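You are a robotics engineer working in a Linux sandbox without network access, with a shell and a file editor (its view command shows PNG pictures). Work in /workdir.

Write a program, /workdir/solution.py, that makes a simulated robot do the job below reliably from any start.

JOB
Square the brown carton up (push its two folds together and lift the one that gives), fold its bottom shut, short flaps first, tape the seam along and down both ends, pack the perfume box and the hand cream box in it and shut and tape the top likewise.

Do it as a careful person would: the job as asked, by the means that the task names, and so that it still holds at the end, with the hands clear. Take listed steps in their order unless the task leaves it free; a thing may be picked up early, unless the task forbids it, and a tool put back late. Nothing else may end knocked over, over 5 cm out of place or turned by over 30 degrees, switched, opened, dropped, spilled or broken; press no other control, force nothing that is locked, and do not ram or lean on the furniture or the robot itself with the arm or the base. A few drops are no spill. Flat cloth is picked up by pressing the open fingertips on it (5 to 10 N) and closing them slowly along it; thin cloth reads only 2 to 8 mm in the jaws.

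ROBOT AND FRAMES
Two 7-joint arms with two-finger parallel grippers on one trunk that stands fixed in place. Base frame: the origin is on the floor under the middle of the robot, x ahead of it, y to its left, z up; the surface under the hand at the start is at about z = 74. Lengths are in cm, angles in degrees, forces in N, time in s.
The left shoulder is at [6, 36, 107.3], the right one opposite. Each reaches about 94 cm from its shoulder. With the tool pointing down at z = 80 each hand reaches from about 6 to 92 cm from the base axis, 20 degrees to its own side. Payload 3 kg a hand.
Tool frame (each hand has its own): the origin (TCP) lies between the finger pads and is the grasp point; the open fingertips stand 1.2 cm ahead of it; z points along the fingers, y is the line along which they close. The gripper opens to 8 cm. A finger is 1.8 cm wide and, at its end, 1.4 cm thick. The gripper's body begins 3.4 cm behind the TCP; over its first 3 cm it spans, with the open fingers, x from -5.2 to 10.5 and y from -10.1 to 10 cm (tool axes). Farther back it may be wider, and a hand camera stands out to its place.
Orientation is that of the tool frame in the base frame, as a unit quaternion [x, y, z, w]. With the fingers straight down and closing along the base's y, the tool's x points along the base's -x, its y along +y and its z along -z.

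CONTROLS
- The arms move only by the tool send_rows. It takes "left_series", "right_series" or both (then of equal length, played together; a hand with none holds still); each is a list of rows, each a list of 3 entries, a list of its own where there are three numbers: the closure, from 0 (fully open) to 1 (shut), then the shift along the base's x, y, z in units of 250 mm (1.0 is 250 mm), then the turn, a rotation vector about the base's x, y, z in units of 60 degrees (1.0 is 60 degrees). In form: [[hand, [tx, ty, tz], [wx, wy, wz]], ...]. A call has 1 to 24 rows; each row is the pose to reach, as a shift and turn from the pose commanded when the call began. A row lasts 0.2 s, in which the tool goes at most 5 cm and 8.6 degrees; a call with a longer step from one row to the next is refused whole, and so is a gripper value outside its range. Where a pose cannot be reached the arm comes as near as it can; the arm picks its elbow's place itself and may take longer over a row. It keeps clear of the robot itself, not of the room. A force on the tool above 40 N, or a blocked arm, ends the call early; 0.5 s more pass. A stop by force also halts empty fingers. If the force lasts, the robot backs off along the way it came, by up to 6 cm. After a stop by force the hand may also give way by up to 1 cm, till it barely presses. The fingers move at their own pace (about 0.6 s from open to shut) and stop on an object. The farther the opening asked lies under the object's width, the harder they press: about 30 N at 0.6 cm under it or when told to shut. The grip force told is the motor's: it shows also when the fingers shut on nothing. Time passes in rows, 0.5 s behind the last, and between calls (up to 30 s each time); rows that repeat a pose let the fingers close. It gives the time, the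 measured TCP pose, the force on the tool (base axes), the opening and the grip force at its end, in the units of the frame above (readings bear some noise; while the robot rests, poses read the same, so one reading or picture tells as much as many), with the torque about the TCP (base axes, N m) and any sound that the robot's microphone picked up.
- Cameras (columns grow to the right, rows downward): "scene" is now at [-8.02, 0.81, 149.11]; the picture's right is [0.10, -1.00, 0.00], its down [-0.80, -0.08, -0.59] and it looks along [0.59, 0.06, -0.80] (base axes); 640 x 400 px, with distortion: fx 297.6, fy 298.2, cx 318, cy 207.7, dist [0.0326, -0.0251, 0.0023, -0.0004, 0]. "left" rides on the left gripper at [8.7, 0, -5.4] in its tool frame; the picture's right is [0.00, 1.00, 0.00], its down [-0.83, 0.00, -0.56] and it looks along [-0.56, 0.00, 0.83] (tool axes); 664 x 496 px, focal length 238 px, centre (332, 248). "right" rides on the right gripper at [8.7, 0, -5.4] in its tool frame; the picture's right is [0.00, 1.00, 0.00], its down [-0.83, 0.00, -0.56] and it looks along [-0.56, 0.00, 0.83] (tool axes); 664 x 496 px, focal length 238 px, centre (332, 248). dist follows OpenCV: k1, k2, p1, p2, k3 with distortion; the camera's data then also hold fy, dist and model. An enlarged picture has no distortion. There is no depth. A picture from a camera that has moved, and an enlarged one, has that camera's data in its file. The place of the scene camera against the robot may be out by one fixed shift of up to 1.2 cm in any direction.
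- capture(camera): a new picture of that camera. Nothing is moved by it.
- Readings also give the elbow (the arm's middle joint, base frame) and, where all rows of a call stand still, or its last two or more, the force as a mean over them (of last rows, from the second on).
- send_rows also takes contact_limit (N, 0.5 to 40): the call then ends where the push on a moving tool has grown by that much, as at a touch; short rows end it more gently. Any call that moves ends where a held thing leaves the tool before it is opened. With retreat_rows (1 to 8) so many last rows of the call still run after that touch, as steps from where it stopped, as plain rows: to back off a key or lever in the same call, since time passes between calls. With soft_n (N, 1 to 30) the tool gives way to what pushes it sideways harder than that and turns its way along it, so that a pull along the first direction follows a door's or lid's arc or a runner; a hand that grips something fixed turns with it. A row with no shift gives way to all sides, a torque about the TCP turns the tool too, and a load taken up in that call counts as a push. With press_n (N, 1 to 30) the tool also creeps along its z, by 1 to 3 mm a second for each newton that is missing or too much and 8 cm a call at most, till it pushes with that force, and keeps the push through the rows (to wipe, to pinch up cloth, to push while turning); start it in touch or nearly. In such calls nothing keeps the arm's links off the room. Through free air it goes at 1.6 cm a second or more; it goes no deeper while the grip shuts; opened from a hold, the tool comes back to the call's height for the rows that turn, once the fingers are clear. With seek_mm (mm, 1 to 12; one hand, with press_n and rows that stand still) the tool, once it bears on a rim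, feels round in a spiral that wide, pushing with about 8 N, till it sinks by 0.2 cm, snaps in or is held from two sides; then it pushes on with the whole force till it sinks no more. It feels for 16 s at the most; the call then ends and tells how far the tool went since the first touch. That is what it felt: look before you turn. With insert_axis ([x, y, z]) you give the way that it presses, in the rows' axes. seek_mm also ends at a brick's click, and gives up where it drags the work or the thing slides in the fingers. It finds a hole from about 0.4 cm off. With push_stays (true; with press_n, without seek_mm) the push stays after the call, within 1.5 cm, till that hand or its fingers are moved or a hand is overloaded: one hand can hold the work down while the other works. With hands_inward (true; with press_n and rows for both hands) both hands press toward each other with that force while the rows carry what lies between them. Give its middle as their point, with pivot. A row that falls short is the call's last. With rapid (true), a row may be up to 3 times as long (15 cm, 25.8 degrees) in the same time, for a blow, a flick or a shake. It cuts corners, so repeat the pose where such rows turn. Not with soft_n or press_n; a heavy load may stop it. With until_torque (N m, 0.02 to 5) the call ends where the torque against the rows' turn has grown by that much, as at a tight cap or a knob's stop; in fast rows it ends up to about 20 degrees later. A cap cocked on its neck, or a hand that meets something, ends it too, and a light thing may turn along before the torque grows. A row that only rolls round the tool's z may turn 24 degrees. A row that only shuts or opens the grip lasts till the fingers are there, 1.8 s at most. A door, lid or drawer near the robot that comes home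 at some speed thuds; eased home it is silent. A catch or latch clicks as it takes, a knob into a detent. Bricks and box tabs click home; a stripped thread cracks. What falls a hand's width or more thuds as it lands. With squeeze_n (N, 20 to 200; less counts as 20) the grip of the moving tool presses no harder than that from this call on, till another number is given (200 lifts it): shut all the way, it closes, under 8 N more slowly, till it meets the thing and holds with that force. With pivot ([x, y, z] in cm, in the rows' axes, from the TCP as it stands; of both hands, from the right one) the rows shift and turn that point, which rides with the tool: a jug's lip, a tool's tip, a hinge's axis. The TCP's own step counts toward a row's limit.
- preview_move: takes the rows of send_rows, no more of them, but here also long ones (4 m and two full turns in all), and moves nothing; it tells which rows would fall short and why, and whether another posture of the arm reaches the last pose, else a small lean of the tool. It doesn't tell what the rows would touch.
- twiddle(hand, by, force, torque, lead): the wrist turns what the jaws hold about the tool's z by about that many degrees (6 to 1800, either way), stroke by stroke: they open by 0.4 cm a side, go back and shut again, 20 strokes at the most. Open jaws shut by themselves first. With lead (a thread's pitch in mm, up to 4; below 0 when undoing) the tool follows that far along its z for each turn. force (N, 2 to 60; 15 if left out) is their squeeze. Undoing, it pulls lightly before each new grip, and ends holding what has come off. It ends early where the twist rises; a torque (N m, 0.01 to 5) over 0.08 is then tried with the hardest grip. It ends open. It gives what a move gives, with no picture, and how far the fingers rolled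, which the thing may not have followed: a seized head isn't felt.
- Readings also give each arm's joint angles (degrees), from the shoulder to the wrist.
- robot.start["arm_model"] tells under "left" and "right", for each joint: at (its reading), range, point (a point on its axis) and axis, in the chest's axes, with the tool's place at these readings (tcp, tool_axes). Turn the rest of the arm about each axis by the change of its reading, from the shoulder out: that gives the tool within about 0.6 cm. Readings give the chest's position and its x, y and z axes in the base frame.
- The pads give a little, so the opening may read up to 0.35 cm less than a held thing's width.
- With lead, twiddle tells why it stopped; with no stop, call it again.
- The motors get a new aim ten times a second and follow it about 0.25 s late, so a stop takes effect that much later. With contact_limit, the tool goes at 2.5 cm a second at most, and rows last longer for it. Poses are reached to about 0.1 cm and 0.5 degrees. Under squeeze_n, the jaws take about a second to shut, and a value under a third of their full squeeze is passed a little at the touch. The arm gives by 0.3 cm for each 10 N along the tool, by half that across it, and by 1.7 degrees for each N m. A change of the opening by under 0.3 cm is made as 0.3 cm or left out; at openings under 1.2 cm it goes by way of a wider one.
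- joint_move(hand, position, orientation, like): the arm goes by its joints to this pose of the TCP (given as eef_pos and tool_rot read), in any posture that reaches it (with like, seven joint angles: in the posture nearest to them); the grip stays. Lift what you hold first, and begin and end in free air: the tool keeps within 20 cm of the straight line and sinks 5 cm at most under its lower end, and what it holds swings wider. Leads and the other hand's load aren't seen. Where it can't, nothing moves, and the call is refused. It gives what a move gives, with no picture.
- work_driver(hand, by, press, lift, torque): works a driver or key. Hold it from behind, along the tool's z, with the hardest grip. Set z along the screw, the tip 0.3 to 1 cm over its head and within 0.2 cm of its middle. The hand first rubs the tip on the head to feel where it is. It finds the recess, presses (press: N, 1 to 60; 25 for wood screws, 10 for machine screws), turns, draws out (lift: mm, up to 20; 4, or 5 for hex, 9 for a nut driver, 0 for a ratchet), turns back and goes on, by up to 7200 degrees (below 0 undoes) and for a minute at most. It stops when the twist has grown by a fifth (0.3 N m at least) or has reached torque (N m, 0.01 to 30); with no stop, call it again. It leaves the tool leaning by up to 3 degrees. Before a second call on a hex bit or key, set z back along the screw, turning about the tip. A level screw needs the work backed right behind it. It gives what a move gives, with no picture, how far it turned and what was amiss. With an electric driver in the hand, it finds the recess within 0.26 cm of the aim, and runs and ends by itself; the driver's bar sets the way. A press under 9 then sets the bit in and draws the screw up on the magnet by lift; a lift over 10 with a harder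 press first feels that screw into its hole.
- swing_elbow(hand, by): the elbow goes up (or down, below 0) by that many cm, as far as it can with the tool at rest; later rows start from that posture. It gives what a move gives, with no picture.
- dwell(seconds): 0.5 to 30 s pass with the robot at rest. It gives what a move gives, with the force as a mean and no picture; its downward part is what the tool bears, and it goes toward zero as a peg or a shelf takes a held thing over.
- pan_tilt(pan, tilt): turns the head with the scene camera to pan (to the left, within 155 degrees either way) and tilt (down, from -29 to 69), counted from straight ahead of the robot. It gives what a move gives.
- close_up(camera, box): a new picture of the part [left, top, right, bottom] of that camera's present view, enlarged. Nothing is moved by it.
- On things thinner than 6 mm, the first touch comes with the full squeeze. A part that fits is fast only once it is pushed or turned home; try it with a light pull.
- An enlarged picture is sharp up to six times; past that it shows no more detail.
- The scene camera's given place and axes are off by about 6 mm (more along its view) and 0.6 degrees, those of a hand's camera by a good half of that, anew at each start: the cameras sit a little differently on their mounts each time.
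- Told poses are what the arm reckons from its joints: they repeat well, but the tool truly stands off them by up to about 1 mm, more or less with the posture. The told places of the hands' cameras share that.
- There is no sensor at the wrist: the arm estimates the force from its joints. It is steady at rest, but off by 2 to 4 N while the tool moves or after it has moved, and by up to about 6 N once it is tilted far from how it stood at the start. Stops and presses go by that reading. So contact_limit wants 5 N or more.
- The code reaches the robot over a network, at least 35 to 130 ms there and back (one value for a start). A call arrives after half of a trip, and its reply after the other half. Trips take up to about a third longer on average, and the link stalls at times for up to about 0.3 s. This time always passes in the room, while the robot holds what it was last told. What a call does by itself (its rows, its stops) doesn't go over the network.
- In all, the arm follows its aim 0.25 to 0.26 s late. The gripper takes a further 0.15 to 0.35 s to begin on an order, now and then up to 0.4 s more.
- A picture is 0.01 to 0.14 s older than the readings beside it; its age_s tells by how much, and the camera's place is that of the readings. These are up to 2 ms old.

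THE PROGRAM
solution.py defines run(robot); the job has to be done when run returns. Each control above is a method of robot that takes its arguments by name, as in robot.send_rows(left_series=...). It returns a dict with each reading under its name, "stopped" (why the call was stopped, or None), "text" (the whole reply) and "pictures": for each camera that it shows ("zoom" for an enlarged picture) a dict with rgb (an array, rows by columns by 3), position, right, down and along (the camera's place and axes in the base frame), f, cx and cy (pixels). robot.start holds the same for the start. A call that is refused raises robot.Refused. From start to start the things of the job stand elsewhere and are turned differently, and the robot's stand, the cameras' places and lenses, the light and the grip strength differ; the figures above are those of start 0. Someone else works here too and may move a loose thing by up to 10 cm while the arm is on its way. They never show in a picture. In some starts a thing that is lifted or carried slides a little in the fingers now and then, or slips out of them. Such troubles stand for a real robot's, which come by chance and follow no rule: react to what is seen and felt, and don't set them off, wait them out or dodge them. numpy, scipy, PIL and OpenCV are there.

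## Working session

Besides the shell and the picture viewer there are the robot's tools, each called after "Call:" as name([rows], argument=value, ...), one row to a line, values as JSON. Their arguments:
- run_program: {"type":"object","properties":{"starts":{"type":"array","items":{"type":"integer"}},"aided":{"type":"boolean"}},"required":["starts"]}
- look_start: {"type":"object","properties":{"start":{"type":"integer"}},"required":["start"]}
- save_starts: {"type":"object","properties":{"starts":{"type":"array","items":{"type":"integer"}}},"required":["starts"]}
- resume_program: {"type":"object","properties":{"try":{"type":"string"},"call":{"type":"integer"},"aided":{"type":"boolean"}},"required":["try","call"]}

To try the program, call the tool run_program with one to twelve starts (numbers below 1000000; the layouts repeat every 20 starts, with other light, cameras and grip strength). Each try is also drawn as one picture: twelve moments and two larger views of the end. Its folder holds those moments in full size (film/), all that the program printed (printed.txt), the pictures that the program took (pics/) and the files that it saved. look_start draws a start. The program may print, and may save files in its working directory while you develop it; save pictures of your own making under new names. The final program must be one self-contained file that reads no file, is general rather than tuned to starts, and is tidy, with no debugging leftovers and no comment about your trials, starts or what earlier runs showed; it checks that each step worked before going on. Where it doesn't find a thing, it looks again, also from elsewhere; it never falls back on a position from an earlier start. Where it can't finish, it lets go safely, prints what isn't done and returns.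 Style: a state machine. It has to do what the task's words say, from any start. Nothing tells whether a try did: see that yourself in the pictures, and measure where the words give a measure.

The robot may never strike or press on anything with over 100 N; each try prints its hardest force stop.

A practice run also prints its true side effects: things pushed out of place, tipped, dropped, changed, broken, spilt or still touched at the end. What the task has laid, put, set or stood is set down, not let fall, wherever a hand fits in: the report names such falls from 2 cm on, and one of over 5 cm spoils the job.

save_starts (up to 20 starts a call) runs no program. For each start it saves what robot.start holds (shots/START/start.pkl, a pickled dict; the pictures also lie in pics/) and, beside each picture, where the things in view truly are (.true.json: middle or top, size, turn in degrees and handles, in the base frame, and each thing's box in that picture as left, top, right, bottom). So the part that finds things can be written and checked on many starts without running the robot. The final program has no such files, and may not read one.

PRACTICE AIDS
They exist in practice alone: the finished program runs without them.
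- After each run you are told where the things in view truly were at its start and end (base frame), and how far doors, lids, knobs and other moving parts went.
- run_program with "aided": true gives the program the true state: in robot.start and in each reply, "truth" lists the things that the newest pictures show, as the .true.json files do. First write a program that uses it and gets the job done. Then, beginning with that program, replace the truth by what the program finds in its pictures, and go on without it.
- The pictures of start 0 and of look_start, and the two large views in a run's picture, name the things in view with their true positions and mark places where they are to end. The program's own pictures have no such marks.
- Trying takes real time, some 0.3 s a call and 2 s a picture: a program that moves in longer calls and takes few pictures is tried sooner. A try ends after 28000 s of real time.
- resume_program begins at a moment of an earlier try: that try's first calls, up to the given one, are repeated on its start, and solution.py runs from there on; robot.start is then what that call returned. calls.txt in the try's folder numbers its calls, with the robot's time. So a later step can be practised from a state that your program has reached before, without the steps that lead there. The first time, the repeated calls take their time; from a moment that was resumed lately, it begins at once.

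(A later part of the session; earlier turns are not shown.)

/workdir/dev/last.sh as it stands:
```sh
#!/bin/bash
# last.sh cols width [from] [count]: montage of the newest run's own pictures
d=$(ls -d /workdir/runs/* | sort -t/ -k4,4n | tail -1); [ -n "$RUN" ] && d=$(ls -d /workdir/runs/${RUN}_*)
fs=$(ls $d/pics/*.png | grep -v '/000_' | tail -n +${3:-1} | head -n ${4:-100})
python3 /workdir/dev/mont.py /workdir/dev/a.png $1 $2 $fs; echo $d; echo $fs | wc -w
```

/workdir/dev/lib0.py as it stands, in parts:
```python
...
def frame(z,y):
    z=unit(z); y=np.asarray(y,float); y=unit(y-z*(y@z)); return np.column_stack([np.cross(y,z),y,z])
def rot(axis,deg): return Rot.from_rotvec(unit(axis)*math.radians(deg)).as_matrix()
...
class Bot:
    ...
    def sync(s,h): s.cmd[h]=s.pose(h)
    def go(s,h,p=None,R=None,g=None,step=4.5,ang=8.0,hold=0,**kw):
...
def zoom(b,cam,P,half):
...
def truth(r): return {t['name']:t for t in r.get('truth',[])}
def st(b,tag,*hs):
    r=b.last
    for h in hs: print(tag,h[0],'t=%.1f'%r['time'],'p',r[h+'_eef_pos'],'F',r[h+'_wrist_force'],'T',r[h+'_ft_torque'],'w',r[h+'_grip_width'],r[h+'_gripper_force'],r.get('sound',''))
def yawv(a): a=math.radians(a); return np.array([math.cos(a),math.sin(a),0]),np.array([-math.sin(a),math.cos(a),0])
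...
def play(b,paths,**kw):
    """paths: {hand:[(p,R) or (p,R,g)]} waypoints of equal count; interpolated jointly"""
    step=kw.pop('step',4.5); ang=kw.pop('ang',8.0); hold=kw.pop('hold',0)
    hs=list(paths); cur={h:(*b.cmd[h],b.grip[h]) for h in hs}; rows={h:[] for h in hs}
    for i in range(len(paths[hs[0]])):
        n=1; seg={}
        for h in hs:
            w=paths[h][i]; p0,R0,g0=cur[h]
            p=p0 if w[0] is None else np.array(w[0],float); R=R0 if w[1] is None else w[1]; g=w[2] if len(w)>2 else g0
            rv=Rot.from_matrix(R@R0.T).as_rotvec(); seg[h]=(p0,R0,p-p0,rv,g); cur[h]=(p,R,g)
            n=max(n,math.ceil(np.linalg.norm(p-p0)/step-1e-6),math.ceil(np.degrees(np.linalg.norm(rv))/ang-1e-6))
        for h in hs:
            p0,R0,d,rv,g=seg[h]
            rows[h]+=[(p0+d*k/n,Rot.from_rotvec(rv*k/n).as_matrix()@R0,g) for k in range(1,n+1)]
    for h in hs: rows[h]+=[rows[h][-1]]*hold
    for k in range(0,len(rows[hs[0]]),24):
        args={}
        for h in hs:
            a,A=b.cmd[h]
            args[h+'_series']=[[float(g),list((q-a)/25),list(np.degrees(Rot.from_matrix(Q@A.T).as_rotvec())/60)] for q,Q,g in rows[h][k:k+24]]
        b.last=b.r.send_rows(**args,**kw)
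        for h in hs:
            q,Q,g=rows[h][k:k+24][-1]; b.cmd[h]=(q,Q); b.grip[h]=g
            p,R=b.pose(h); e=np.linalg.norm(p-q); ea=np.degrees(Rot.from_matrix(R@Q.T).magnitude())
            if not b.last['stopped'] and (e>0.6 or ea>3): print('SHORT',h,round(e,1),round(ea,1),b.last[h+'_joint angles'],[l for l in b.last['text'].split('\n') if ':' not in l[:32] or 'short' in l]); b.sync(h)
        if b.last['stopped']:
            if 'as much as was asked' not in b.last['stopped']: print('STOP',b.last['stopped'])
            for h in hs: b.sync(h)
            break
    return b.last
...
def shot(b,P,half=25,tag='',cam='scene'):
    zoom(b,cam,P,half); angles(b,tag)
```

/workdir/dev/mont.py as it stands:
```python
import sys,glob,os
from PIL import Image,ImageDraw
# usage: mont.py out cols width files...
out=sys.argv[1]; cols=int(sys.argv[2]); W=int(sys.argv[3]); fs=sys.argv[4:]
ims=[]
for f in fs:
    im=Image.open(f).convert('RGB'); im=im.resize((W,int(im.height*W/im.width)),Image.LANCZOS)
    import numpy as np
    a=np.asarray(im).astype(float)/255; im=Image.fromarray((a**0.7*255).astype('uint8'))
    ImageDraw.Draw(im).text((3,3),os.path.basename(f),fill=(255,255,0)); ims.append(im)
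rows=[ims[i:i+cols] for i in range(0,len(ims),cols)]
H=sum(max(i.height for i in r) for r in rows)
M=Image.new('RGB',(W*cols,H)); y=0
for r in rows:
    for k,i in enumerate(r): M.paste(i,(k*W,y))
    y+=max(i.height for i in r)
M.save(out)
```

```bash
cd /workdir; head -16 runs/006_start3/printed.txt | cut -c1-260; cat runs/006_start3/calls.txt | head -8
```

```text
[-6.123234e-17  1.000000e+00  0.000000e+00] [ 6.123234e-17 -1.000000e+00  0.000000e+00]
down l t=3.6 p [45.52, 4.98, 75.33] F [-2.7, -0.5, 0.2] T [-0.05, -0.43, 0.16] w 0.0 34.4 
down r t=3.6 p [45.51, -36.98, 75.32] F [1.4, -1.2, 1.6] T [0.33, 0.25, 0.15] w 0.0 35.2 
touch l t=8.0 p [45.53, 3.47, 75.34] F [-2.5, -0.8, -0.5] T [0.01, -0.48, -0.07] w 0.0 34.9 
touch r t=8.0 p [45.55, -35.26, 75.35] F [1.5, -0.7, 0.0] T [0.03, 0.26, 0.3] w 0.0 34.6 
r0 37.76 -0.7999999999999998
ANG touch t=8 Kbf=0 Ktf=0 Kw=178 fbf=0 ftf=0 lbf=0 ltf=0 lw=2 rbf=-0 | in {'top': [41.3, -8.4, 81.8], 'yaw': -90.0} {'centre': [45.5, -8.4, 74.2], 'yaw': -90.0, 'tilt': 0}
10 l t=10.3 p [45.51, 3.62, 75.3] F [-3.3, 3.4, -0.5] T [0.06, -0.59, -0.05] w 0.0 34.6 
10 r t=10.3 p [45.45, -35.01, 77.45] F [-0.3, -5.7, 0.6] T [-0.05, 0.22, 0.19] w 0.0 34.3 
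ANG 10 t=10 Kbf=0 Ktf=0 Kw=178 fbf=0 ftf=0 lbf=0 ltf=0 lw=2 rbf=-0 | in {'top': [41.2, -7.8, 82.5], 'yaw': -90.0} {'centre': [45.5, -8.2, 74.8], 'yaw': -90.0, 'tilt': 3}
25 l t=12.7 p [45.56, 4.02, 75.27] F [-2.0, 12.4, 1.1] T [0.07, -0.42, -0.05] w 0.0 34.7 
25 r t=12.7 p [45.44, -34.13, 81.23] F [0.3, -13.5, 3.2] T [-0.07, 0.05, 0.22] w 0.0 34.5 
ANG 25 t=13 Kbf=0 Ktf=0 Kw=178 fbf=0 ftf=0 lbf=0 ltf=0 lw=2 rbf=-0 | in {'top': [41.3, -6.4, 83.6], 'yaw': -90.0} {'centre': [45.5, -7.8, 76.1], 'yaw': -90.0, 'tilt': 10}
STOP stopped in row 7 (right hand): the force on the tool passed its limit at 49 N (the readings are from after the stop); the commanded pose is now the measured one
48 l t=14.7 p [45.65, 4.94, 75.29] F [-2.9, 0.0, -2.9] T [-0.18, -0.5, 0.05] w 0.0 35.1 
48 r t=14.7 p [45.53, -31.99, 85.67] F [0.1, 1.6, 1.8] T [-0.07, 0.06, 0.12] w 1.0 0.1 
1 3.6 s send_rows
2 5.0 s send_rows
3 8.0 s send_rows
4 8.1 s close_up
5 10.3 s send_rows
6 10.4 s close_up
7 12.7 s send_rows
8 12.8 s close_up
```

```bash
cd /workdir; cat dev/lib0.py > solution.py; cat >> solution.py <<'E'
def run(robot):
    b=Bot(robot); T=truth(robot.start); t=T['brown carton inside']; u,v=yawv(t['yaw'])
    o=np.array(T['brown carton left wall']['pivot'])-15*u; o[2]=74
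    C=lambda x,y,z: o+u*x+v*y+Z*z
    RL=frame(-Z,np.cross(-Z,-u)); RR=frame(-Z,np.cross(-Z,u))   # cameras outward
    play(b,{'left':[(C(-2.5,0,12),RL,1),(C(-2.5,0,1.3),RL)],'right':[(C(39.5,0,12),RR,1),(C(39.5,0,1.3),RR)]})
    zoom(b,'left',C(0,4.5,0.5),2.5); zoom(b,'right',C(37,4.5,0.5),2.5)
    for d in [0,0.15,0.3,0.45,0.6]:
        play(b,{'left':[(C(-0.9+d,0,1.3),RL)],'right':[(C(37.9-d,0,1.3),RR)]},step=0.3,hold=3); st(b,d,'left','right'); shot(b,C(18,0,5),28,d)
    d=0.35
    play(b,{'left':[(C(-0.9+d,0,1.3),RL)],'right':[(C(37.9-d,0,1.3),RR)]},step=0.3,hold=3)
    for z in [0.5,1,2,3]:
        play(b,{'left':[(C(-0.9+d+z*z/44,0,1.3+z),RL)]},step=0.3,hold=3); st(b,z,'left','right'); shot(b,C(18,0,5),28,z)
E
```

```text
(no output)
```

Call:
run_program(starts=[3], aided=true)

```text
start 3: the program ran to its end; ended at 22 s after 22 calls; force stops 0; side effects: parcel is still touched; parcel back is still touched; parcel left is still touched; picture: runs/007_start3/film.png
truly, at the start (base frame, cm): brown carton middle [45.5, -8.5, 74.2], turned -90.0 degrees; perfume box middle [49.5, 28.8, 76.4], turned -154.0 degrees; brown carton inside top [41.2, -8.5, 81.8], turned -90.0 degrees; hand cream box middle [55.3, 18.2, 76.2], turned -149.0 degrees; brown carton back top flap middle [54.1, -23.5, 75.1], turned to 0.0 degrees (shut 90.0, open 0.0); wooden tray middle [52.4, 23.5, 74.6], turned -61.0 degrees; brown carton back wall middle [45.5, -23.5, 75.1], turned to 178.0 degrees (shut 90.0, open 0.0); brown carton front top flap middle [54.1, -8.5, 74.2], turned to 0.0 degrees (shut 90.0, open 0.0); brown carton left top flap middle [53.7, -5.0, 74.8], turned to 0.0 degrees (shut 90.0, open 0.0); brown carton left wall middle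 [45.5, -5.0, 74.8], turned to 2.0 degrees (shut 90.0, open 0.0); carton leaflet middle [85.5, -16.0, 87.3], turned -90.0 degrees; brown carton back bottom flap middle [36.8, -23.5, 75.1], turned to 0.0 degrees (shut 90.0, open 0.0); brown carton front bottom flap middle [36.8, -8.5, 74.2], turned to 0.0 degrees (shut 90.0, open 0.0); brown carton left bottom flap middle [37.2, -5.0, 74.8], turned to 0.0 degrees (shut 90.0, open 0.0); red tape gun middle [47.6, -47.0, 76.9], turned 0.0 degrees
truly, at the end (base frame, cm): brown carton middle [45.5, -8.8, 76.1], turned -90.0 degrees; perfume box middle [49.5, 28.8, 76.4], turned -154.0 degrees; brown carton inside top [41.2, -9.4, 83.8], turned -90.0 degrees; hand cream box middle [55.3, 18.2, 76.2], turned -149.0 degrees; brown carton right wall middle [45.4, -27.3, 75.0], turned to 2.0 degrees (shut 90.0, open 0.0); brown carton left wall middle [45.5, -5.4, 77.0], turned to 2.0 degrees (shut 90.0, open 0.0); brown carton right top flap middle [53.6, -27.3, 74.9], turned to -0.0 degrees (shut 90.0, open 0.0); brown carton left top flap middle [53.7, -5.4, 77.0], turned to 0.0 degrees (shut 90.0, open 0.0); brown carton right bottom flap middle [37.2, -27.3, 75.0], turned to -0.0 degrees (shut 90.0, open 0.0); brown carton left bottom flap middle [37.2, -5.3, 77.0], turned to 0.0 degrees (shut 90.0, open 0.0); brown carton back wall middle [45.4, -23.8, 75.9], turned to 178.0 degrees (shut 90.0, open 0.0); red tape gun middle [47.6, -47.0, 76.9], turned 0.0 degrees; brown carton back top flap middle [54.0, -23.9, 75.9], turned to 0.0 degrees (shut 90.0, open 0.0); brown carton back bottom flap middle [36.8, -23.8, 75.9], turned to 0.0 degrees (shut 90.0, open 0.0); brown carton front top flap middle [54.1, -8.8, 76.1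], turned to 0.0 degrees (shut 90.0, open 0.0); brown carton front bottom flap middle [36.8, -8.8, 76.1], turned to 0.0 degrees (shut 90.0, open 0.0)
truly, parts that move: brown carton back top flap turns from 90 (shut) to 0 (open) degrees: 0 at the start, 0 to 0 on the way, 0 at the end; brown carton back wall turns from 90 (shut) to 0 (open) degrees: 178 at the start, 178 to 178 on the way, 178 at the end; brown carton front top flap turns from 90 (shut) to 0 (open) degrees: 0 at the start, 0 to 0 on the way, 0 at the end; brown carton left top flap turns from 90 (shut) to 0 (open) degrees: 0 at the start, 0 to 0 on the way, 0 at the end; brown carton left wall turns from 90 (shut) to 0 (open) degrees: 2 at the start, 2 to 2 on the way, 2 at the end; brown carton back bottom flap turns from 90 (shut) to 0 (open) degrees: 0 at the start, 0 to 0 on the way, 0 at the end; brown carton front bottom flap turns from 90 (shut) to 0 (open) degrees: 0 at the start, 0 to 0 on the way, 0 at the end; brown carton left bottom flap turns from 90 (shut) to 0 (open) degrees: 0 at the start, 0 to 0 on the way, 0 at the end
0.05, 0.18] w 0.0 34.8 
ANG 0.3 t=9 Kbf=0 Ktf=0 Kw=178 fbf=0 ftf=0 lbf=0 ltf=0 lw=2 rbf=-0 | in {'top': [41.3, -8.5, 81.8], 'yaw': -90.0} {'centre': [45.5, -8.5, 74.2], 'yaw': -90.0, 'tilt': 0}
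0.45 l t=10.8 p [45.57, 3.41, 75.32] F [-1.8, 11.2, 2.9] T [-0.14, -0.34, 0.05] w 0.0 34.7 
0.45 r t=10.8 p [45.49, -35.31, 75.3] F [-0.3, -12.5, 1.4] T [0.07, 0.13, 0.18] w 0.0 34.4 
ANG 0.45 t=11 Kbf=0 Ktf=0 Kw=178 fbf=0 ftf=0 lbf=0 ltf=0 lw=2 rbf=-0 | in {'top': [41.3, -8.5, 81.8], 'yaw': -90.0} {'centre': [45.5, -8.5, 74.2], 'yaw': -90.0, 'tilt': 0}
SHORT left 0.6 0.6 [26.3, 31.5, 10.7, 131.2, -18.4, 19.2, -36.9] ["left joints allow a turn about the tool's z of: [200.0, -210.0]", "right joints allow a turn about the tool's z of: [260.0, -170.0]"]
0.6 l t=12.4 p [45.58, 3.42, 75.32] F [-3.1, 15.9, 4.3] T [-0.11, -0.36, 0.02] w 0.0 35.0 
0.6 r t=12.4 p [45.49, -35.3, 75.3] F [-0.6, -15.8, 1.5] T [0.05, 0.11, 0.19] w 0.0 34.4 
ANG 0.6 t=12 Kbf=0 Ktf=0 Kw=178 fbf=0 ftf=0 lbf=0 ltf=0 lw=2 rbf=-0 | in {'top': [41.3, -8.4, 81.8], 'yaw': -90.0} {'centre': [45.5, -8.4, 74.2], 'yaw': -90.0, 'tilt': 0}
0.5 l t=15.8 p [45.46, 3.18, 75.5] F [-2.8, 15.5, -0.5] T [0.09, -0.48, 0.04] w 0.0 34.7 
0.5 r t=15.8 p [45.44, -35.56, 75.28] F [-0.3, -16.0, 1.2] T [0.01, 0.17, 0.15] w 0.0 35.0 
ANG 0.5 t=16 Kbf=0 Ktf=0 Kw=178 fbf=0 ftf=0 lbf=0 ltf=0 lw=2 rbf=-0 | in {'top': [41.2, -8.7, 82.0], 'yaw': -90.0} {'centre': [45.4, -8.7, 74.3], 'yaw': -90.0, 'tilt': 0}
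1 l t=17.5 p [45.49, 3.15, 76.06] F [-1.2, 14.0, 0.2] T [0.17, -0.29, 0.14] w 0.0 34.5 
1 r t=17.5 p [45.43, -35.59, 75.27] F [-0.6, -16.2, 0.4] T [-0.02, 0.14, 0.13] w 0.0 34.7 
ANG 1 t=18 Kbf=0 Ktf=0 Kw=178 fbf=0 ftf=0 lbf=0 ltf=0 lw=2 rbf=-0 | in {'top': [41.2, -8.9, 82.4], 'yaw': -90.0} {'centre': [45.4, -8.7, 74.7], 'yaw': -90.0, 'tilt': 1}
2 l t=19.7 p [45.49, 3.07, 77.03] F [-3.2, 16.5, -0.9] T [0.26, -0.54, 0.18] w 0.0 34.6 
2 r t=19.7 p [45.46, -35.64, 75.26] F [-0.5, -18.1, 0.2] T [0.12, 0.13, 0.16] w 0.0 34.1 
ANG 2 t=20 Kbf=0 Ktf=0 Kw=178 fbf=0 ftf=0 lbf=0 ltf=0 lw=2 rbf=-0 | in {'top': [41.2, -9.1, 83.0], 'yaw': -90.0} {'centre': [45.4, -8.8, 75.4], 'yaw': -90.0, 'tilt': 3}
3 l t=21.8 p [45.55, 2.99, 78.09] F [-1.8, 17.7, -1.1] T [0.09, -0.44, 0.02] w 0.0 34.7 
3 r t=21.8 p [45.45, -35.67, 75.24] F [-0.4, -18.6, -0.3] T [0.1, 0.11, 0.15] w 0.0 35.0 
ANG 3 t=22 Kbf=0 Ktf=0 Kw=178 fbf=0 ftf=0 lbf=0 ltf=0 lw=2 rbf=-0 | in {'top': [41.2, -9.4, 83.8], 'yaw': -90.0} {'centre': [45.5, -8.8, 76.1], 'yaw': -90.0, 'tilt': 4}
```

```bash
cd /workdir; dev/last.sh 2 700 1 2
```

```text
/workdir/runs/007_start3
2
```

View /workdir/dev/a.png

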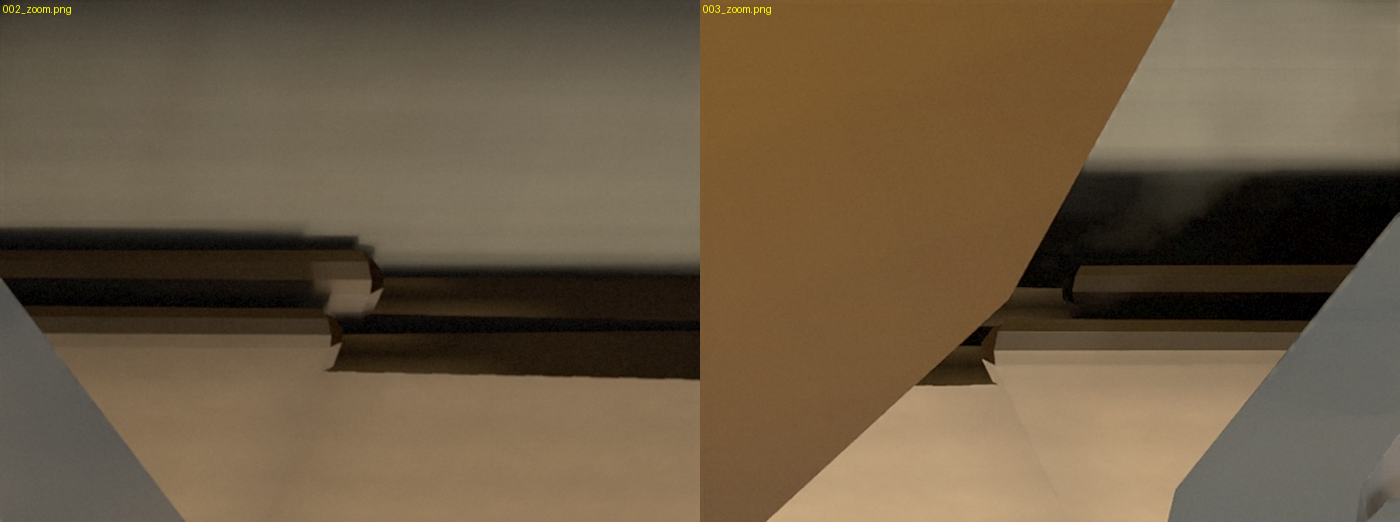

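```bash
cd /workdir; sed -i 's/(e>0.6 or ea>3)/(e>1.5 or ea>4)/; s/,\[l for l in b.last\[.text.\].split.*in l\]); b.sync(h)/); b.sync(h)/' dev/lib0.py; cat >> dev/lib0.py <<'E'
def angles(b,tag=''):
    T=b.truth; o=[]
    for n,t in T.items():
        if 'now' in t and (abs(t['now'])>0.9 or ALL): o.append(''.join(w[0] if w!='back' else 'K' for w in n.split()[2:])+'=%.0f'%t['now'])
    c=T.get('brown carton',{})
    print('ANG',tag,' '.join(sorted(o)),'|',c.get('centre'),c.get('yaw'),c.get('tilt'))
ALL=False
def st(b,tag,*hs):
    r=b.last
    print(tag,*[f"{h[0]} {r[h+'_eef_pos']} F{r.get(h+'_mean force',r[h+'_wrist_force'])} w{r[h+'_grip_width']}" for h in hs],[l for l in r['text'].split('\n') if 'sound' in l or 'hear' in l] or '')
E
cat dev/lib0.py > solution.py; cat >> solution.py <<'E'
def run(robot):
    b=Bot(robot); T=truth(robot.start); t=T['brown carton inside']; u,v=yawv(t['yaw'])
    o=np.array(T['brown carton left wall']['pivot'])-15*u; o[2]=74
    C=lambda x,y,z: o+u*x+v*y+Z*z
    RL=rot(v,-6)@frame(-Z,np.cross(-Z,-u)); RR=rot(v,6)@frame(-Z,np.cross(-Z,u))   # cameras outward
    E=np.array([-0.85,0,1.1])
    L=lambda x,z:(C(x,0,z)-RL@E,RL,1); Rr=lambda x,z:(C(x,0,z)-RR@E,RR,1)
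    zl,zr=0.3,0.9
    play(b,{'left':[L(-1.5,10),L(-1.5,zl)],'right':[Rr(38.5,10),Rr(38.5,zr)]})
    for d in [0.3,0.5,0.7,0.85]:
        play(b,{'left':[L(d,zl)],'right':[Rr(37-d,zr)]},step=0.3,hold=3); st(b,d,'left','right'); shot(b,C(18,0,5),28,d)
    d=0.7
    for z in [0.5,1,2,4]:
        play(b,{'left':[L(d,zl)],'right':[Rr(37-d-z*z/60,zr+z)]},step=0.3,hold=3); st(b,z,'left','right'); shot(b,C(18,0,5),28,z)
E
```

```text
(no output)
```

Call:
run_program(starts=[3], aided=true)

```text
start 3: the program ran to its end; ended at 19 s after 17 calls; force stops 0; side effects: parcel is still touched; parcel right is still touched; parcel back is still touched; parcel left is still touched; picture: runs/008_start3/film.png
truly, at the start (base frame, cm): brown carton middle [45.5, -8.5, 74.2], turned -90.0 degrees; perfume box middle [49.5, 28.8, 76.4], turned -154.0 degrees; brown carton inside top [41.2, -8.5, 81.8], turned -90.0 degrees; hand cream box middle [55.3, 18.2, 76.2], turned -149.0 degrees; brown carton back top flap middle [54.1, -23.5, 75.1], turned to 0.0 degrees (shut 90.0, open 0.0); wooden tray middle [52.4, 23.5, 74.6], turned -61.0 degrees; brown carton back wall middle [45.5, -23.5, 75.1], turned to 178.0 degrees (shut 90.0, open 0.0); brown carton front top flap middle [54.1, -8.5, 74.2], turned to 0.0 degrees (shut 90.0, open 0.0); brown carton left top flap middle [53.7, -5.0, 74.8], turned to 0.0 degrees (shut 90.0, open 0.0); brown carton left wall middle [45.5, -5.0, 74.8], turned to 2.0 degrees (shut 90.0, open 0.0); carton leaflet middle [85.5, -16.0, 87.3], turned -90.0 degrees; brown carton back bottom flap middle [36.8, -23.5, 75.1], turned to 0.0 degrees (shut 90.0, open 0.0); brown carton front bottom flap middle [36.8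, -8.5, 74.2], turned to 0.0 degrees (shut 90.0, open 0.0); brown carton left bottom flap middle [37.2, -5.0, 74.8], turned to 0.0 degrees (shut 90.0, open 0.0); red tape gun middle [47.6, -47.0, 76.9], turned 0.0 degrees
truly, at the end (base frame, cm): brown carton middle [45.5, -8.6, 74.2], turned -90.0 degrees; perfume box middle [49.5, 28.8, 76.4], turned -154.0 degrees; brown carton inside top [41.3, -8.6, 81.8], turned -90.0 degrees; hand cream box middle [55.3, 18.2, 76.2], turned -149.0 degrees; brown carton left wall middle [45.5, -4.7, 76.8], turned to 17.3 degrees (shut 90.0, open 0.0); brown carton right wall middle [45.5, -26.9, 76.4], turned to 17.3 degrees (shut 90.0, open 0.0); brown carton left top flap middle [53.7, -4.7, 76.8], turned to 0.0 degrees (shut 90.0, open 0.0); brown carton left bottom flap middle [37.2, -4.7, 76.8], turned to 0.0 degrees (shut 90.0, open 0.0); brown carton back wall middle [45.5, -22.9, 79.0], turned to 162.7 degrees (shut 90.0, open 0.0); brown carton right top flap middle [53.7, -26.8, 76.4], turned to -0.0 degrees (shut 90.0, open 0.0); brown carton right bottom flap middle [37.3, -26.8, 76.4], turned to -0.0 degrees (shut 90.0, open 0.0); red tape gun middle [47.6, -47.0, 76.9], turned 0.0 degrees; brown carton front top flap middle [54.1, -8.6, 74.2], turned to 0.0 degrees (shut 90.0, open 0.0); brown carton back top flap middle [54.1, -22.9, 79.0], turned to 0.0 degrees (shut 90.0, open 0.0); brown carton back bottom flap middle [36.9, -22.9, 79.0], turned to 0.0 degrees (shut 90.0, open 0.0); brown carton front bottom flap middle [36.9, -8.6, 74.2], turned to 0.0 degrees (shut 90.0, open 0.0)
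truly, parts that move: brown carton back top flap turns from 90 (shut) to 0 (open) degrees: 0 at the start, 0 to 0 on the way, 0 at the end; brown carton back wall turns from 90 (shut) to 0 (open) degrees: 178 at the start, 162.7 to 178 on the way, 162.7 at the end; brown carton front top flap turns from 90 (shut) to 0 (open) degrees: 0 at the start, 0 to 0 on the way, 0 at the end; brown carton left top flap turns from 90 (shut) to 0 (open) degrees: 0 at the start, 0 to 0 on the way, 0 at the end; brown carton left wall turns from 90 (shut) to 0 (open) degrees: 2 at the start, 2 to 17.3 on the way, 17.3 at the end; brown carton back bottom flap turns from 90 (shut) to 0 (open) degrees: 0 at the start, 0 to 0 on the way, 0 at the end; brown carton front bottom flap turns from 90 (shut) to 0 (open) degrees: 0 at the start, 0 to 0 on the way, 0 at the end; brown carton left bottom flap turns from 90 (shut) to 0 (open) degrees: 0 at the start, 0 to 0 on the way, 0 at the end
0.3 l [45.59, 3.5, 75.32] F[-1.16, 7.66, 2.4] w0.0 r [45.51, -35.46, 75.9] F[-0.29, -8.53, 1.56] w0.0 
ANG 0.3 Kw=178 lw=2 | [45.4, -8.5, 74.2] -90.0 0
0.5 l [45.66, 3.47, 75.31] F[-1.91, 12.96, 3.9] w0.0 r [45.55, -35.44, 75.92] F[0.23, -13.77, 1.15] w0.0 
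ANG 0.5 Kw=178 lw=2 | [45.5, -8.5, 74.2] -90.0 0
0.7 l [45.67, 3.46, 75.31] F[-3.37, 17.84, 5.17] w0.0 r [45.52, -35.43, 75.94] F[0.44, -19.01, 0.84] w0.0 
ANG 0.7 Kw=178 lw=2 | [45.5, -8.5, 74.2] -90.0 0
0.85 l [45.66, 3.46, 75.32] F[-2.44, 20.74, 5.27] w0.0 r [45.53, -35.42, 75.9] F[0.82, -22.31, 1.53] w0.0 
ANG 0.85 Kw=178 lw=2 | [45.5, -8.5, 74.2] -90.0 0
0.5 l [45.66, 3.47, 75.31] F[-3.83, 17.99, 5.05] w0.0 r [45.55, -35.39, 76.42] F[0.05, -16.33, 0.89] w0.0 
ANG 0.5 Kw=176 lw=4 | [45.5, -8.5, 74.2] -90.0 0
1 l [45.67, 3.46, 75.31] F[-3.74, 17.94, 5.04] w0.0 r [45.57, -35.36, 76.94] F[0.08, -16.47, 2.09] w0.0 
ANG 1 Kw=174 lw=6 | [45.5, -8.5, 74.2] -90.0 0
2 l [45.67, 3.46, 75.31] F[-3.65, 17.63, 4.91] w0.0 r [45.54, -35.23, 77.98] F[-1.05, -14.44, 2.25] w0.0 
ANG 2 Kw=170 lw=10 | [45.5, -8.5, 74.2] -90.0 0
4 l [45.69, 3.36, 75.32] F[-2.97, 14.6, 3.91] w0.0 r [45.56, -34.88, 79.95] F[0.41, -9.97, 2.59] w0.0 
ANG 4 Kw=163 lw=17 | [45.5, -8.6, 74.2] -90.0 0
```

```bash
cd /workdir; cat dev/lib0.py > solution.py; cat >> solution.py <<'E'
def run(robot):
    b=Bot(robot); T=truth(robot.start); t=T['brown carton inside']; u,v=yawv(t['yaw'])
    o=np.array(T['brown carton left wall']['pivot'])-15*u; o[2]=74
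    C=lambda x,y,z: o+u*x+v*y+Z*z
    E=np.array([-0.85,0,1.1])
    def L(x,z,a=6): R=rot(v,-a)@frame(-Z,np.cross(-Z,-u)); return (C(x,0,z)-R@E,R,1)
    def Rr(x,z,a=6): R=rot(v,a)@frame(-Z,np.cross(-Z,u)); return (C(x,0,z)-R@E,R,1)
    zl,zr=0.3,0.9
    play(b,{'left':[L(-1.5,10),L(-1.5,zl)],'right':[Rr(38.5,10),Rr(38.5,zr)]})
    play(b,{'left':[L(0.7,zl)],'right':[Rr(37-0.7,zr)]},step=0.3,hold=3)
    cs=lambda a:(15*math.cos(math.radians(a)),15*math.sin(math.radians(a)))
    As=[3,4,6,8,10,13,16,20,25,30,35,40,45]
    d=lambda a:np.interp(a,[2,8,20,35],[0.7,0.6,0.15,0.0])
    play(b,{'left':[L(d(a),zl) for a in As],'right':[Rr(22+cs(a)[0]-d(a),0.37+cs(a)[1]) for a in As]},hold=3); st(b,45,'left','right'); shot(b,C(18,0,5),28,45)
    b.go('right',b.cmd['right'][0]+u*4,step=1,hold=3); shot(b,C(18,0,5),28,'rel')
    S=7
    # slide right, tilt the left hand
    play(b,{'left':[L(S,zl),L(S-0.4,1.2,33)],'right':[Rr(22+S+cs(45)[0]+4,9.5),Rr(22+S+cs(45)[0]+4,9.5)]},step=1,hold=2); shot(b,C(18,0,5),28,'slid')
    for top in (70,90,105):
        As=np.linspace(35,top,14)
        f=lambda a:Rr(22+S+cs(a)[0]+0.35*math.sin(math.radians(a))+(0 if a<90 else -math.cos(math.radians(a))),0.37+cs(a)[1]-1.0,0)
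        play(b,{'right':[f(a) for a in As]},hold=3); st(b,top,'left','right'); shot(b,C(18,0,5),28,top)
        play(b,{'right':[f(a) for a in As[::-1]]},hold=3);st(b,top,'left','right'); shot(b,C(18,0,5),28,'rel')
    b.last=robot.dwell(seconds=20); shot(b,C(18,0,5),28,'later')
E
```

```text
(no output)
```

Call:
run_program(starts=[3], aided=true)

```text
start 3: the program ran to its end; ended at 60 s after 22 calls; force stops 1, the hardest at 40 N; side effects: none; picture: runs/009_start3/film.png
truly, at the start (base frame, cm): brown carton middle [45.5, -8.5, 74.2], turned -90.0 degrees; perfume box middle [49.5, 28.8, 76.4], turned -154.0 degrees; brown carton inside top [41.2, -8.5, 81.8], turned -90.0 degrees; hand cream box middle [55.3, 18.2, 76.2], turned -149.0 degrees; brown carton back top flap middle [54.1, -23.5, 75.1], turned to 0.0 degrees (shut 90.0, open 0.0); wooden tray middle [52.4, 23.5, 74.6], turned -61.0 degrees; brown carton back wall middle [45.5, -23.5, 75.1], turned to 178.0 degrees (shut 90.0, open 0.0); brown carton front top flap middle [54.1, -8.5, 74.2], turned to 0.0 degrees (shut 90.0, open 0.0); brown carton left top flap middle [53.7, -5.0, 74.8], turned to 0.0 degrees (shut 90.0, open 0.0); brown carton left wall middle [45.5, -5.0, 74.8], turned to 2.0 degrees (shut 90.0, open 0.0); carton leaflet middle [85.5, -16.0, 87.3], turned -90.0 degrees; brown carton back bottom flap middle [36.8, -23.5, 75.1], turned to 0.0 degrees (shut 90.0, open 0.0); brown carton front bottom flap middle [36.8, -8.5, 74.2], turned to 0.0 degrees (shut 90.0, open 0.0); brown carton left bottom flap middle [37.2, -5.0, 74.8], turned to 0.0 degrees (shut 90.0, open 0.0); red tape gun middle [47.6, -47.0, 76.9], turned 0.0 degrees
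truly, at the end (base frame, cm): brown carton middle [45.3, -12.5, 74.2], turned -90.0 degrees; perfume box middle [49.5, 28.8, 76.4], turned -154.0 degrees; brown carton inside top [41.1, -12.5, 81.8], turned -90.0 degrees; hand cream box middle [55.3, 18.2, 76.2], turned -149.0 degrees; brown carton left wall middle [45.4, -8.8, 76.0], turned to 10.7 degrees (shut 90.0, open 0.0); red tape gun middle [47.6, -47.0, 76.9], turned 0.0 degrees; brown carton right wall middle [45.2, -30.9, 75.6], turned to 10.7 degrees (shut 90.0, open 0.0); brown carton left top flap middle [53.6, -8.9, 76.0], turned to -0.0 degrees (shut 90.0, open 0.0); brown carton left bottom flap middle [37.1, -8.8, 76.0], turned to -0.0 degrees (shut 90.0, open 0.0); brown carton back wall middle [45.3, -27.2, 77.4], turned to 169.3 degrees (shut 90.0, open 0.0); brown carton right top flap middle [53.5, -30.9, 75.6], turned to -0.0 degrees (shut 90.0, open 0.0); brown carton right bottom flap middle [37.0, -30.9, 75.6], turned to -0.0 degrees (shut 90.0, open 0.0); brown carton front top flap middle [54.0, -12.5, 74.2], turned to 0.0 degrees (shut 90.0, open 0.0); brown carton front bottom flap middle [36.7, -12.4, 74.2], turned to 0.0 degrees (shut 90.0, open 0.0); brown carton back top flap middle [53.9, -27.3, 77.4], turned to 0.0 degrees (shut 90.0, open 0.0); brown carton back bottom flap middle [36.6, -27.2, 77.4], turned to 0.0 degrees (shut 90.0, open 0.0)
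truly, parts that move: brown carton back top flap turns from 90 (shut) to 0 (open) degrees: 0 at the start, 0 to 0 on the way, 0 at the end; brown carton back wall turns from 90 (shut) to 0 (open) degrees: 178 at the start, 135.7 to 178 on the way, 169.3 at the end; brown carton front top flap turns from 90 (shut) to 0 (open) degrees: 0 at the start, 0 to 0 on the way, 0 at the end; brown carton left top flap turns from 90 (shut) to 0 (open) degrees: 0 at the start, 0 to 0 on the way, -0 at the end; brown carton left wall turns from 90 (shut) to 0 (open) degrees: 2 at the start, 2 to 44.3 on the way, 10.7 at the end; brown carton back bottom flap turns from 90 (shut) to 0 (open) degrees: 0 at the start, 0 to 0 on the way, 0 at the end; brown carton front bottom flap turns from 90 (shut) to 0 (open) degrees: 0 at the start, 0 to 0 on the way, 0 at the end; brown carton left bottom flap turns from 90 (shut) to 0 (open) degrees: 0 at the start, 0 to 0 on the way, -0 at the end
45 l [45.54, 3.6, 75.31] F[-0.93, 4.55, 0.79] w0.0 r [45.55, -31.21, 85.99] F[-0.5, -3.47, 1.83] w0.0 
ANG 45 Kw=136 lw=44 | [45.3, -8.5, 74.2] -90.0 0
ANG rel Kw=170 lw=10 | [45.3, -8.6, 74.2] -90.0 0
STOP stopped in row 6 (left hand): the force on the tool passed its limit at 40 N (the readings are from after the stop); the commanded pose is now the measured one
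ANG slid Kw=169 lw=11 | [45.3, -12.5, 74.2] -90.0 0
70 l [45.51, -0.47, 75.35] F[-2.19, -0.54, -0.26] w0.0 r [45.48, -32.81, 88.61] F[0.64, 0.42, 1.75] w0.0 
ANG 70 Kw=169 lw=11 | [45.3, -12.5, 74.2] -90.0 0
70 l [45.52, -0.47, 75.35] F[-2.86, -0.56, 0.58] w0.0 r [45.46, -39.8, 83.06] F[0.56, -0.44, 0.8] w0.0 
ANG rel Kw=169 lw=11 | [45.3, -12.5, 74.2] -90.0 0
90 l [45.52, -0.46, 75.35] F[-3.75, -0.28, 1.77] w0.0 r [45.46, -27.68, 89.44] F[0.11, 1.39, 0.88] w0.0 
ANG 90 Kw=169 lw=11 | [45.3, -12.5, 74.2] -90.0 0
90 l [45.52, -0.46, 75.35] F[-3.38, -0.15, 0.66] w0.0 r [45.46, -39.83, 83.08] F[0.83, 1.11, 0.53] w0.0 
ANG rel Kw=169 lw=11 | [45.3, -12.5, 74.2] -90.0 0
105 l [45.52, -0.46, 75.35] F[-3.51, 0.19, 0.25] w0.0 r [45.47, -24.04, 88.93] F[0.81, 0.29, 1.77] w0.0 
ANG 105 Kw=169 lw=11 | [45.3, -12.5, 74.2] -90.0 0
105 l [45.52, -0.47, 75.35] F[-3.83, -0.1, -0.01] w0.0 r [45.46, -39.8, 83.09] F[-0.02, 0.35, 1.38] w0.0 
ANG rel Kw=169 lw=11 | [45.3, -12.5, 74.2] -90.0 0
ANG later Kw=169 lw=11 | [45.3, -12.5, 74.2] -90.0 0
```

```bash
cd /workdir; dev/last.sh 3 600 1 3; cat runs/009_start3/calls.txt | head -9
```

```text
/workdir/runs/009_start3
3
1 3.6 s send_rows
2 6.4 s send_rows
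3 10.2 s send_rows
4 10.4 s close_up
5 12.4 s send_rows
6 12.5 s close_up
7 14.3 s send_rows
8 14.5 s close_up
9 18.5 s send_rows
```

View /workdir/dev/a.png

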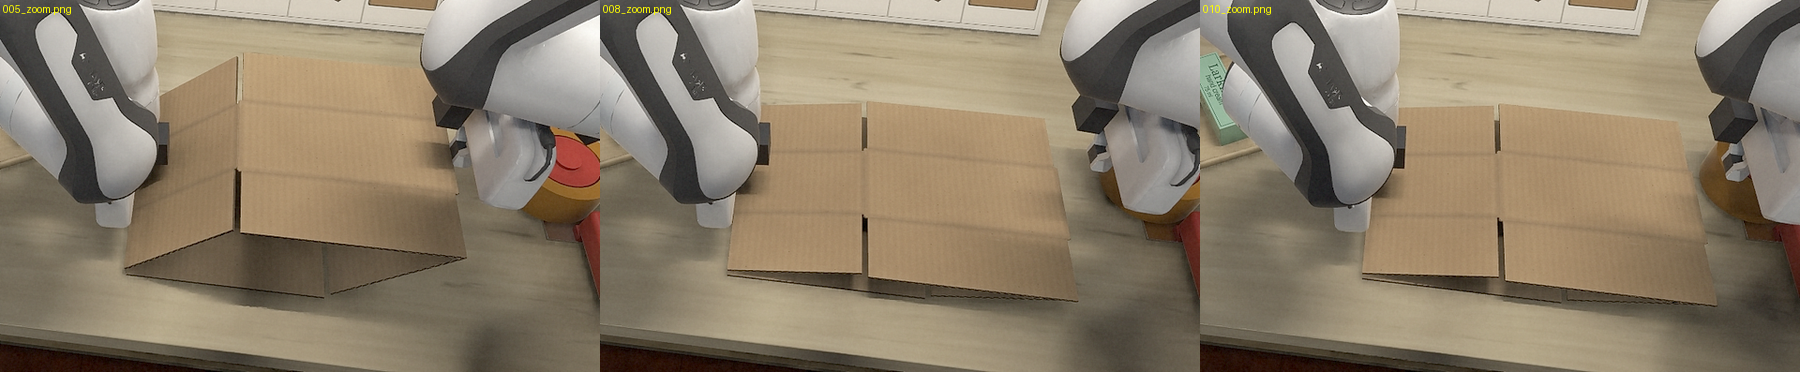

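```bash
cd /workdir; cat dev/lib0.py > solution.py; cat >> solution.py <<'E'
def run(robot):
    b=Bot(robot); T=truth(robot.start); t=T['brown carton inside']; u,v=yawv(t['yaw'])
    o=np.array(T['brown carton left wall']['pivot'])-15*u; o[2]=74
    C=lambda x,y,z: o+u*x+v*y+Z*z
    E=np.array([-0.85,0,1.1])
    def L(x,z,a=6): R=rot(v,-a)@frame(-Z,np.cross(-Z,-u)); return (C(x,0,z)-R@E,R,1)
    def Rr(x,z,a=6): R=rot(v,a)@frame(-Z,np.cross(-Z,u)); return (C(x,0,z)-R@E,R,1)
    zl,zr=0.35,0.9
    play(b,{'left':[L(-1.5,10),L(-1.5,zl)],'right':[Rr(38.5,10),Rr(38.5,zr)]})
    play(b,{'left':[L(0.7,zl)],'right':[Rr(37-0.7,zr)]},step=0.3,hold=3)
    cs=lambda a:(15*math.cos(math.radians(a)),15*math.sin(math.radians(a)))
    As=[3,4,6,8,10,13,16,20,25,30,35,40,45]
    d=lambda a:np.interp(a,[2,8,20,35],[0.7,0.6,0.15,0.0])
    play(b,{'left':[L(d(a),zl) for a in As],'right':[Rr(22+cs(a)[0]-d(a),0.37+cs(a)[1]) for a in As]},hold=3); st(b,45,'left','right'); shot(b,C(18,0,5),28,45)
    S=8
    play(b,{'left':[L(0.5,zl+0.8),L(S,zl+0.8),L(S,zl+0.8,20),L(S,0.9,30)],'right':[Rr(22+s+cs(45)[0],0.37+cs(45)[1]) for s in (0.5,S,S,S)]},step=1,ang=4,hold=2); st(b,'S','left','right'); shot(b,C(18,0,5),28,'slid')
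    As=np.linspace(48,84,13)
    play(b,{'right':[Rr(22+S+cs(a)[0],0.37+cs(a)[1]) for a in As]},hold=3); st(b,84,'left','right'); shot(b,C(18,0,5),28,84)
    b.go('right',press_n=14,hold=8); b.sync('right'); st(b,'press','left','right')
    b.go('left',b.cmd['left'][0]-u*2+Z*3,step=1); b.go('left',b.cmd['left'][0]-u*8+Z*12,hold=2); st(b,'alone','left','right'); shot(b,C(18,0,5),28,'alone')
    p0=b.cmd['right'][0]; a0=84
    arc=lambda a:(p0+u*(cs(a)[0]-cs(a0)[0])+Z*(cs(a)[1]-cs(a0)[1]),None)
    play(b,{'right':[arc(a) for a in np.linspace(86,120,18)]},hold=3,press_n=14); b.sync('right'); st(b,120,'right'); shot(b,C(18,0,5),28,120)
    p0=b.cmd['right'][0]; a0=120
    play(b,{'right':[(arc(a)[0]+Z*(120-a)*0.04,None) for a in np.linspace(118,90,15)]},hold=3); st(b,120,'right'); shot(b,C(18,0,5),28,'back')
    b.go('right',b.cmd['right'][0]+Z*8); shot(b,C(18,0,5),28,'free')
    b.last=robot.dwell(seconds=20); shot(b,C(18,0,5),28,'later')
E
```

```text
(no output)
```

Call:
run_program(starts=[3], aided=true)

```text
start 3: the program ran to its end; ended at 56 s after 20 calls; force stops 0; side effects: none; picture: runs/010_start3/film.png
truly, at the start (base frame, cm): brown carton middle [45.5, -8.5, 74.2], turned -90.0 degrees; perfume box middle [49.5, 28.8, 76.4], turned -154.0 degrees; brown carton inside top [41.2, -8.5, 81.8], turned -90.0 degrees; hand cream box middle [55.3, 18.2, 76.2], turned -149.0 degrees; brown carton back top flap middle [54.1, -23.5, 75.1], turned to 0.0 degrees (shut 90.0, open 0.0); wooden tray middle [52.4, 23.5, 74.6], turned -61.0 degrees; brown carton back wall middle [45.5, -23.5, 75.1], turned to 178.0 degrees (shut 90.0, open 0.0); brown carton front top flap middle [54.1, -8.5, 74.2], turned to 0.0 degrees (shut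 90.0, open 0.0); brown carton left top flap middle [53.7, -5.0, 74.8], turned to 0.0 degrees (shut 90.0, open 0.0); brown carton left wall middle [45.5, -5.0, 74.8], turned to 2.0 degrees (shut 90.0, open 0.0); carton leaflet middle [85.5, -16.0, 87.3], turned -90.0 degrees; brown carton back bottom flap middle [36.8, -23.5, 75.1], turned to 0.0 degrees (shut 90.0, open 0.0); brown carton front bottom flap middle [36.8, -8.5, 74.2], turned to 0.0 degrees (shut 90.0, open 0.0); brown carton left bottom flap middle [37.2, -5.0, 74.8], turned to 0.0 degrees (shut 90.0, open 0.0); red tape gun middle [47.6, -47.0, 76.9], turned 0.0 degrees
truly, at the end (base frame, cm): brown carton middle [45.3, -17.6, 74.2], turned -90.0 degrees; perfume box middle [49.5, 28.8, 76.4], turned -154.0 degrees; hand cream box middle [55.3, 18.2, 76.2], turned -149.0 degrees; brown carton back wall middle [45.3, -23.4, 88.4], turned to 112.9 degrees (shut 90.0, open 0.0); brown carton back top flap middle [54.0, -23.4, 88.4], turned to 0.0 degrees (shut 90.0, open 0.0); brown carton back bottom flap middle [36.7, -23.4, 88.4], turned to 0.0 degrees (shut 90.0, open 0.0); brown carton left wall middle [45.4, -9.4, 81.4], turned to 67.1 degrees (shut 90.0, open 0.0); brown carton right wall middle [45.3, -31.7, 81.2], turned to 67.1 degrees (shut 90.0, open 0.0); brown carton left top flap middle [53.6, -9.4, 81.4], turned to 0.0 degrees (shut 90.0, open 0.0); brown carton left bottom flap middle [37.1, -9.4, 81.4], turned to 0.0 degrees (shut 90.0, open 0.0); brown carton right top flap middle [53.6, -31.7, 81.2], turned to -0.0 degrees (shut 90.0, open 0.0); brown carton right bottom flap middle [37.1, -31.7, 81.2], turned to -0.0 degrees (shut 90.0, open 0.0); wooden tray middle [52.4, 23.5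, 74.6], turned -61.0 degrees; brown carton front top flap middle [54.0, -17.6, 74.2], turned to 0.0 degrees (shut 90.0, open 0.0); brown carton front bottom flap middle [36.7, -17.6, 74.2], turned to 0.0 degrees (shut 90.0, open 0.0); red tape gun middle [47.6, -47.0, 76.9], turned 0.0 degrees
truly, parts that move: brown carton back top flap turns from 90 (shut) to 0 (open) degrees: 0 at the start, 0 to 0 on the way, 0 at the end; brown carton back wall turns from 90 (shut) to 0 (open) degrees: 178 at the start, 53.2 to 178 on the way, 112.9 at the end; brown carton front top flap turns from 90 (shut) to 0 (open) degrees: 0 at the start, 0 to 0 on the way, 0 at the end; brown carton left top flap turns from 90 (shut) to 0 (open) degrees: 0 at the start, 0 to 0 on the way, 0 at the end; brown carton left wall turns from 90 (shut) to 0 (open) degrees: 2 at the start, 2 to 126.8 on the way, 67.1 at the end; brown carton back bottom flap turns from 90 (shut) to 0 (open) degrees: 0 at the start, 0 to 0 on the way, 0 at the end; brown carton front bottom flap turns from 90 (shut) to 0 (open) degrees: 0 at the start, 0 to 0 on the way, 0 at the end; brown carton left bottom flap turns from 90 (shut) to 0 (open) degrees: 0 at the start, 0 to 0 on the way, 0 at the end
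45 l [45.58, 3.61, 75.31] F[0.32, 6.2, 1.1] w0.0 r [45.56, -31.19, 86.01] F[-0.37, -3.05, 1.63] w0.0 
ANG 45 Kw=136 lw=44 | [45.5, -8.5, 74.2] -90.0 0
S l [45.53, -4.17, 75.52] F[-0.94, 6.91, -0.62] w0.0 r [45.5, -39.14, 86.04] F[0.76, -4.16, 2.86] w0.0 
ANG slid Kw=134 lw=46 | [45.4, -16.5, 74.5] -90.0 2
84 l [45.56, -4.14, 75.52] F[-0.64, 8.2, -0.41] w0.0 r [45.52, -30.11, 90.45] F[1.03, -4.07, 7.15] w0.0 
ANG 84 Kw=92 lw=88 rw=88 | [45.4, -17.2, 74.5] -90.0 2
press l [45.56, -4.13, 75.52] F[-0.42, 8.2, -0.68] w0.0 r [45.62, -30.1, 90.44] F[0.41, -4.58, 12.9] w0.0 
alone l [45.53, 5.78, 90.49] F[-2.84, 1.29, -0.26] w0.0 r [45.62, -30.01, 90.44] F[-0.6, -2.01, 12.69] w0.0 
ANG alone Kw=94 lw=86 rw=86 | [45.4, -17.1, 74.2] -90.0 0
120 r [45.56, -20.81, 87.73] F[0.58, 1.77, 5.21] w0.0 
ANG 120 Kw=53 lw=127 rw=127 | [45.4, -17.8, 74.2] -90.0 0
120 r [45.52, -28.4, 90.76] F[0.98, 0.51, 1.02] w0.0 
ANG back Kw=85 lw=95 rw=95 | [45.3, -17.6, 74.2] -90.0 0
ANG free Kw=112 lw=68 rw=68 | [45.3, -17.6, 74.2] -90.0 0
ANG later Kw=113 lw=67 rw=67 | [45.3, -17.6, 74.2] -90.0 0
```

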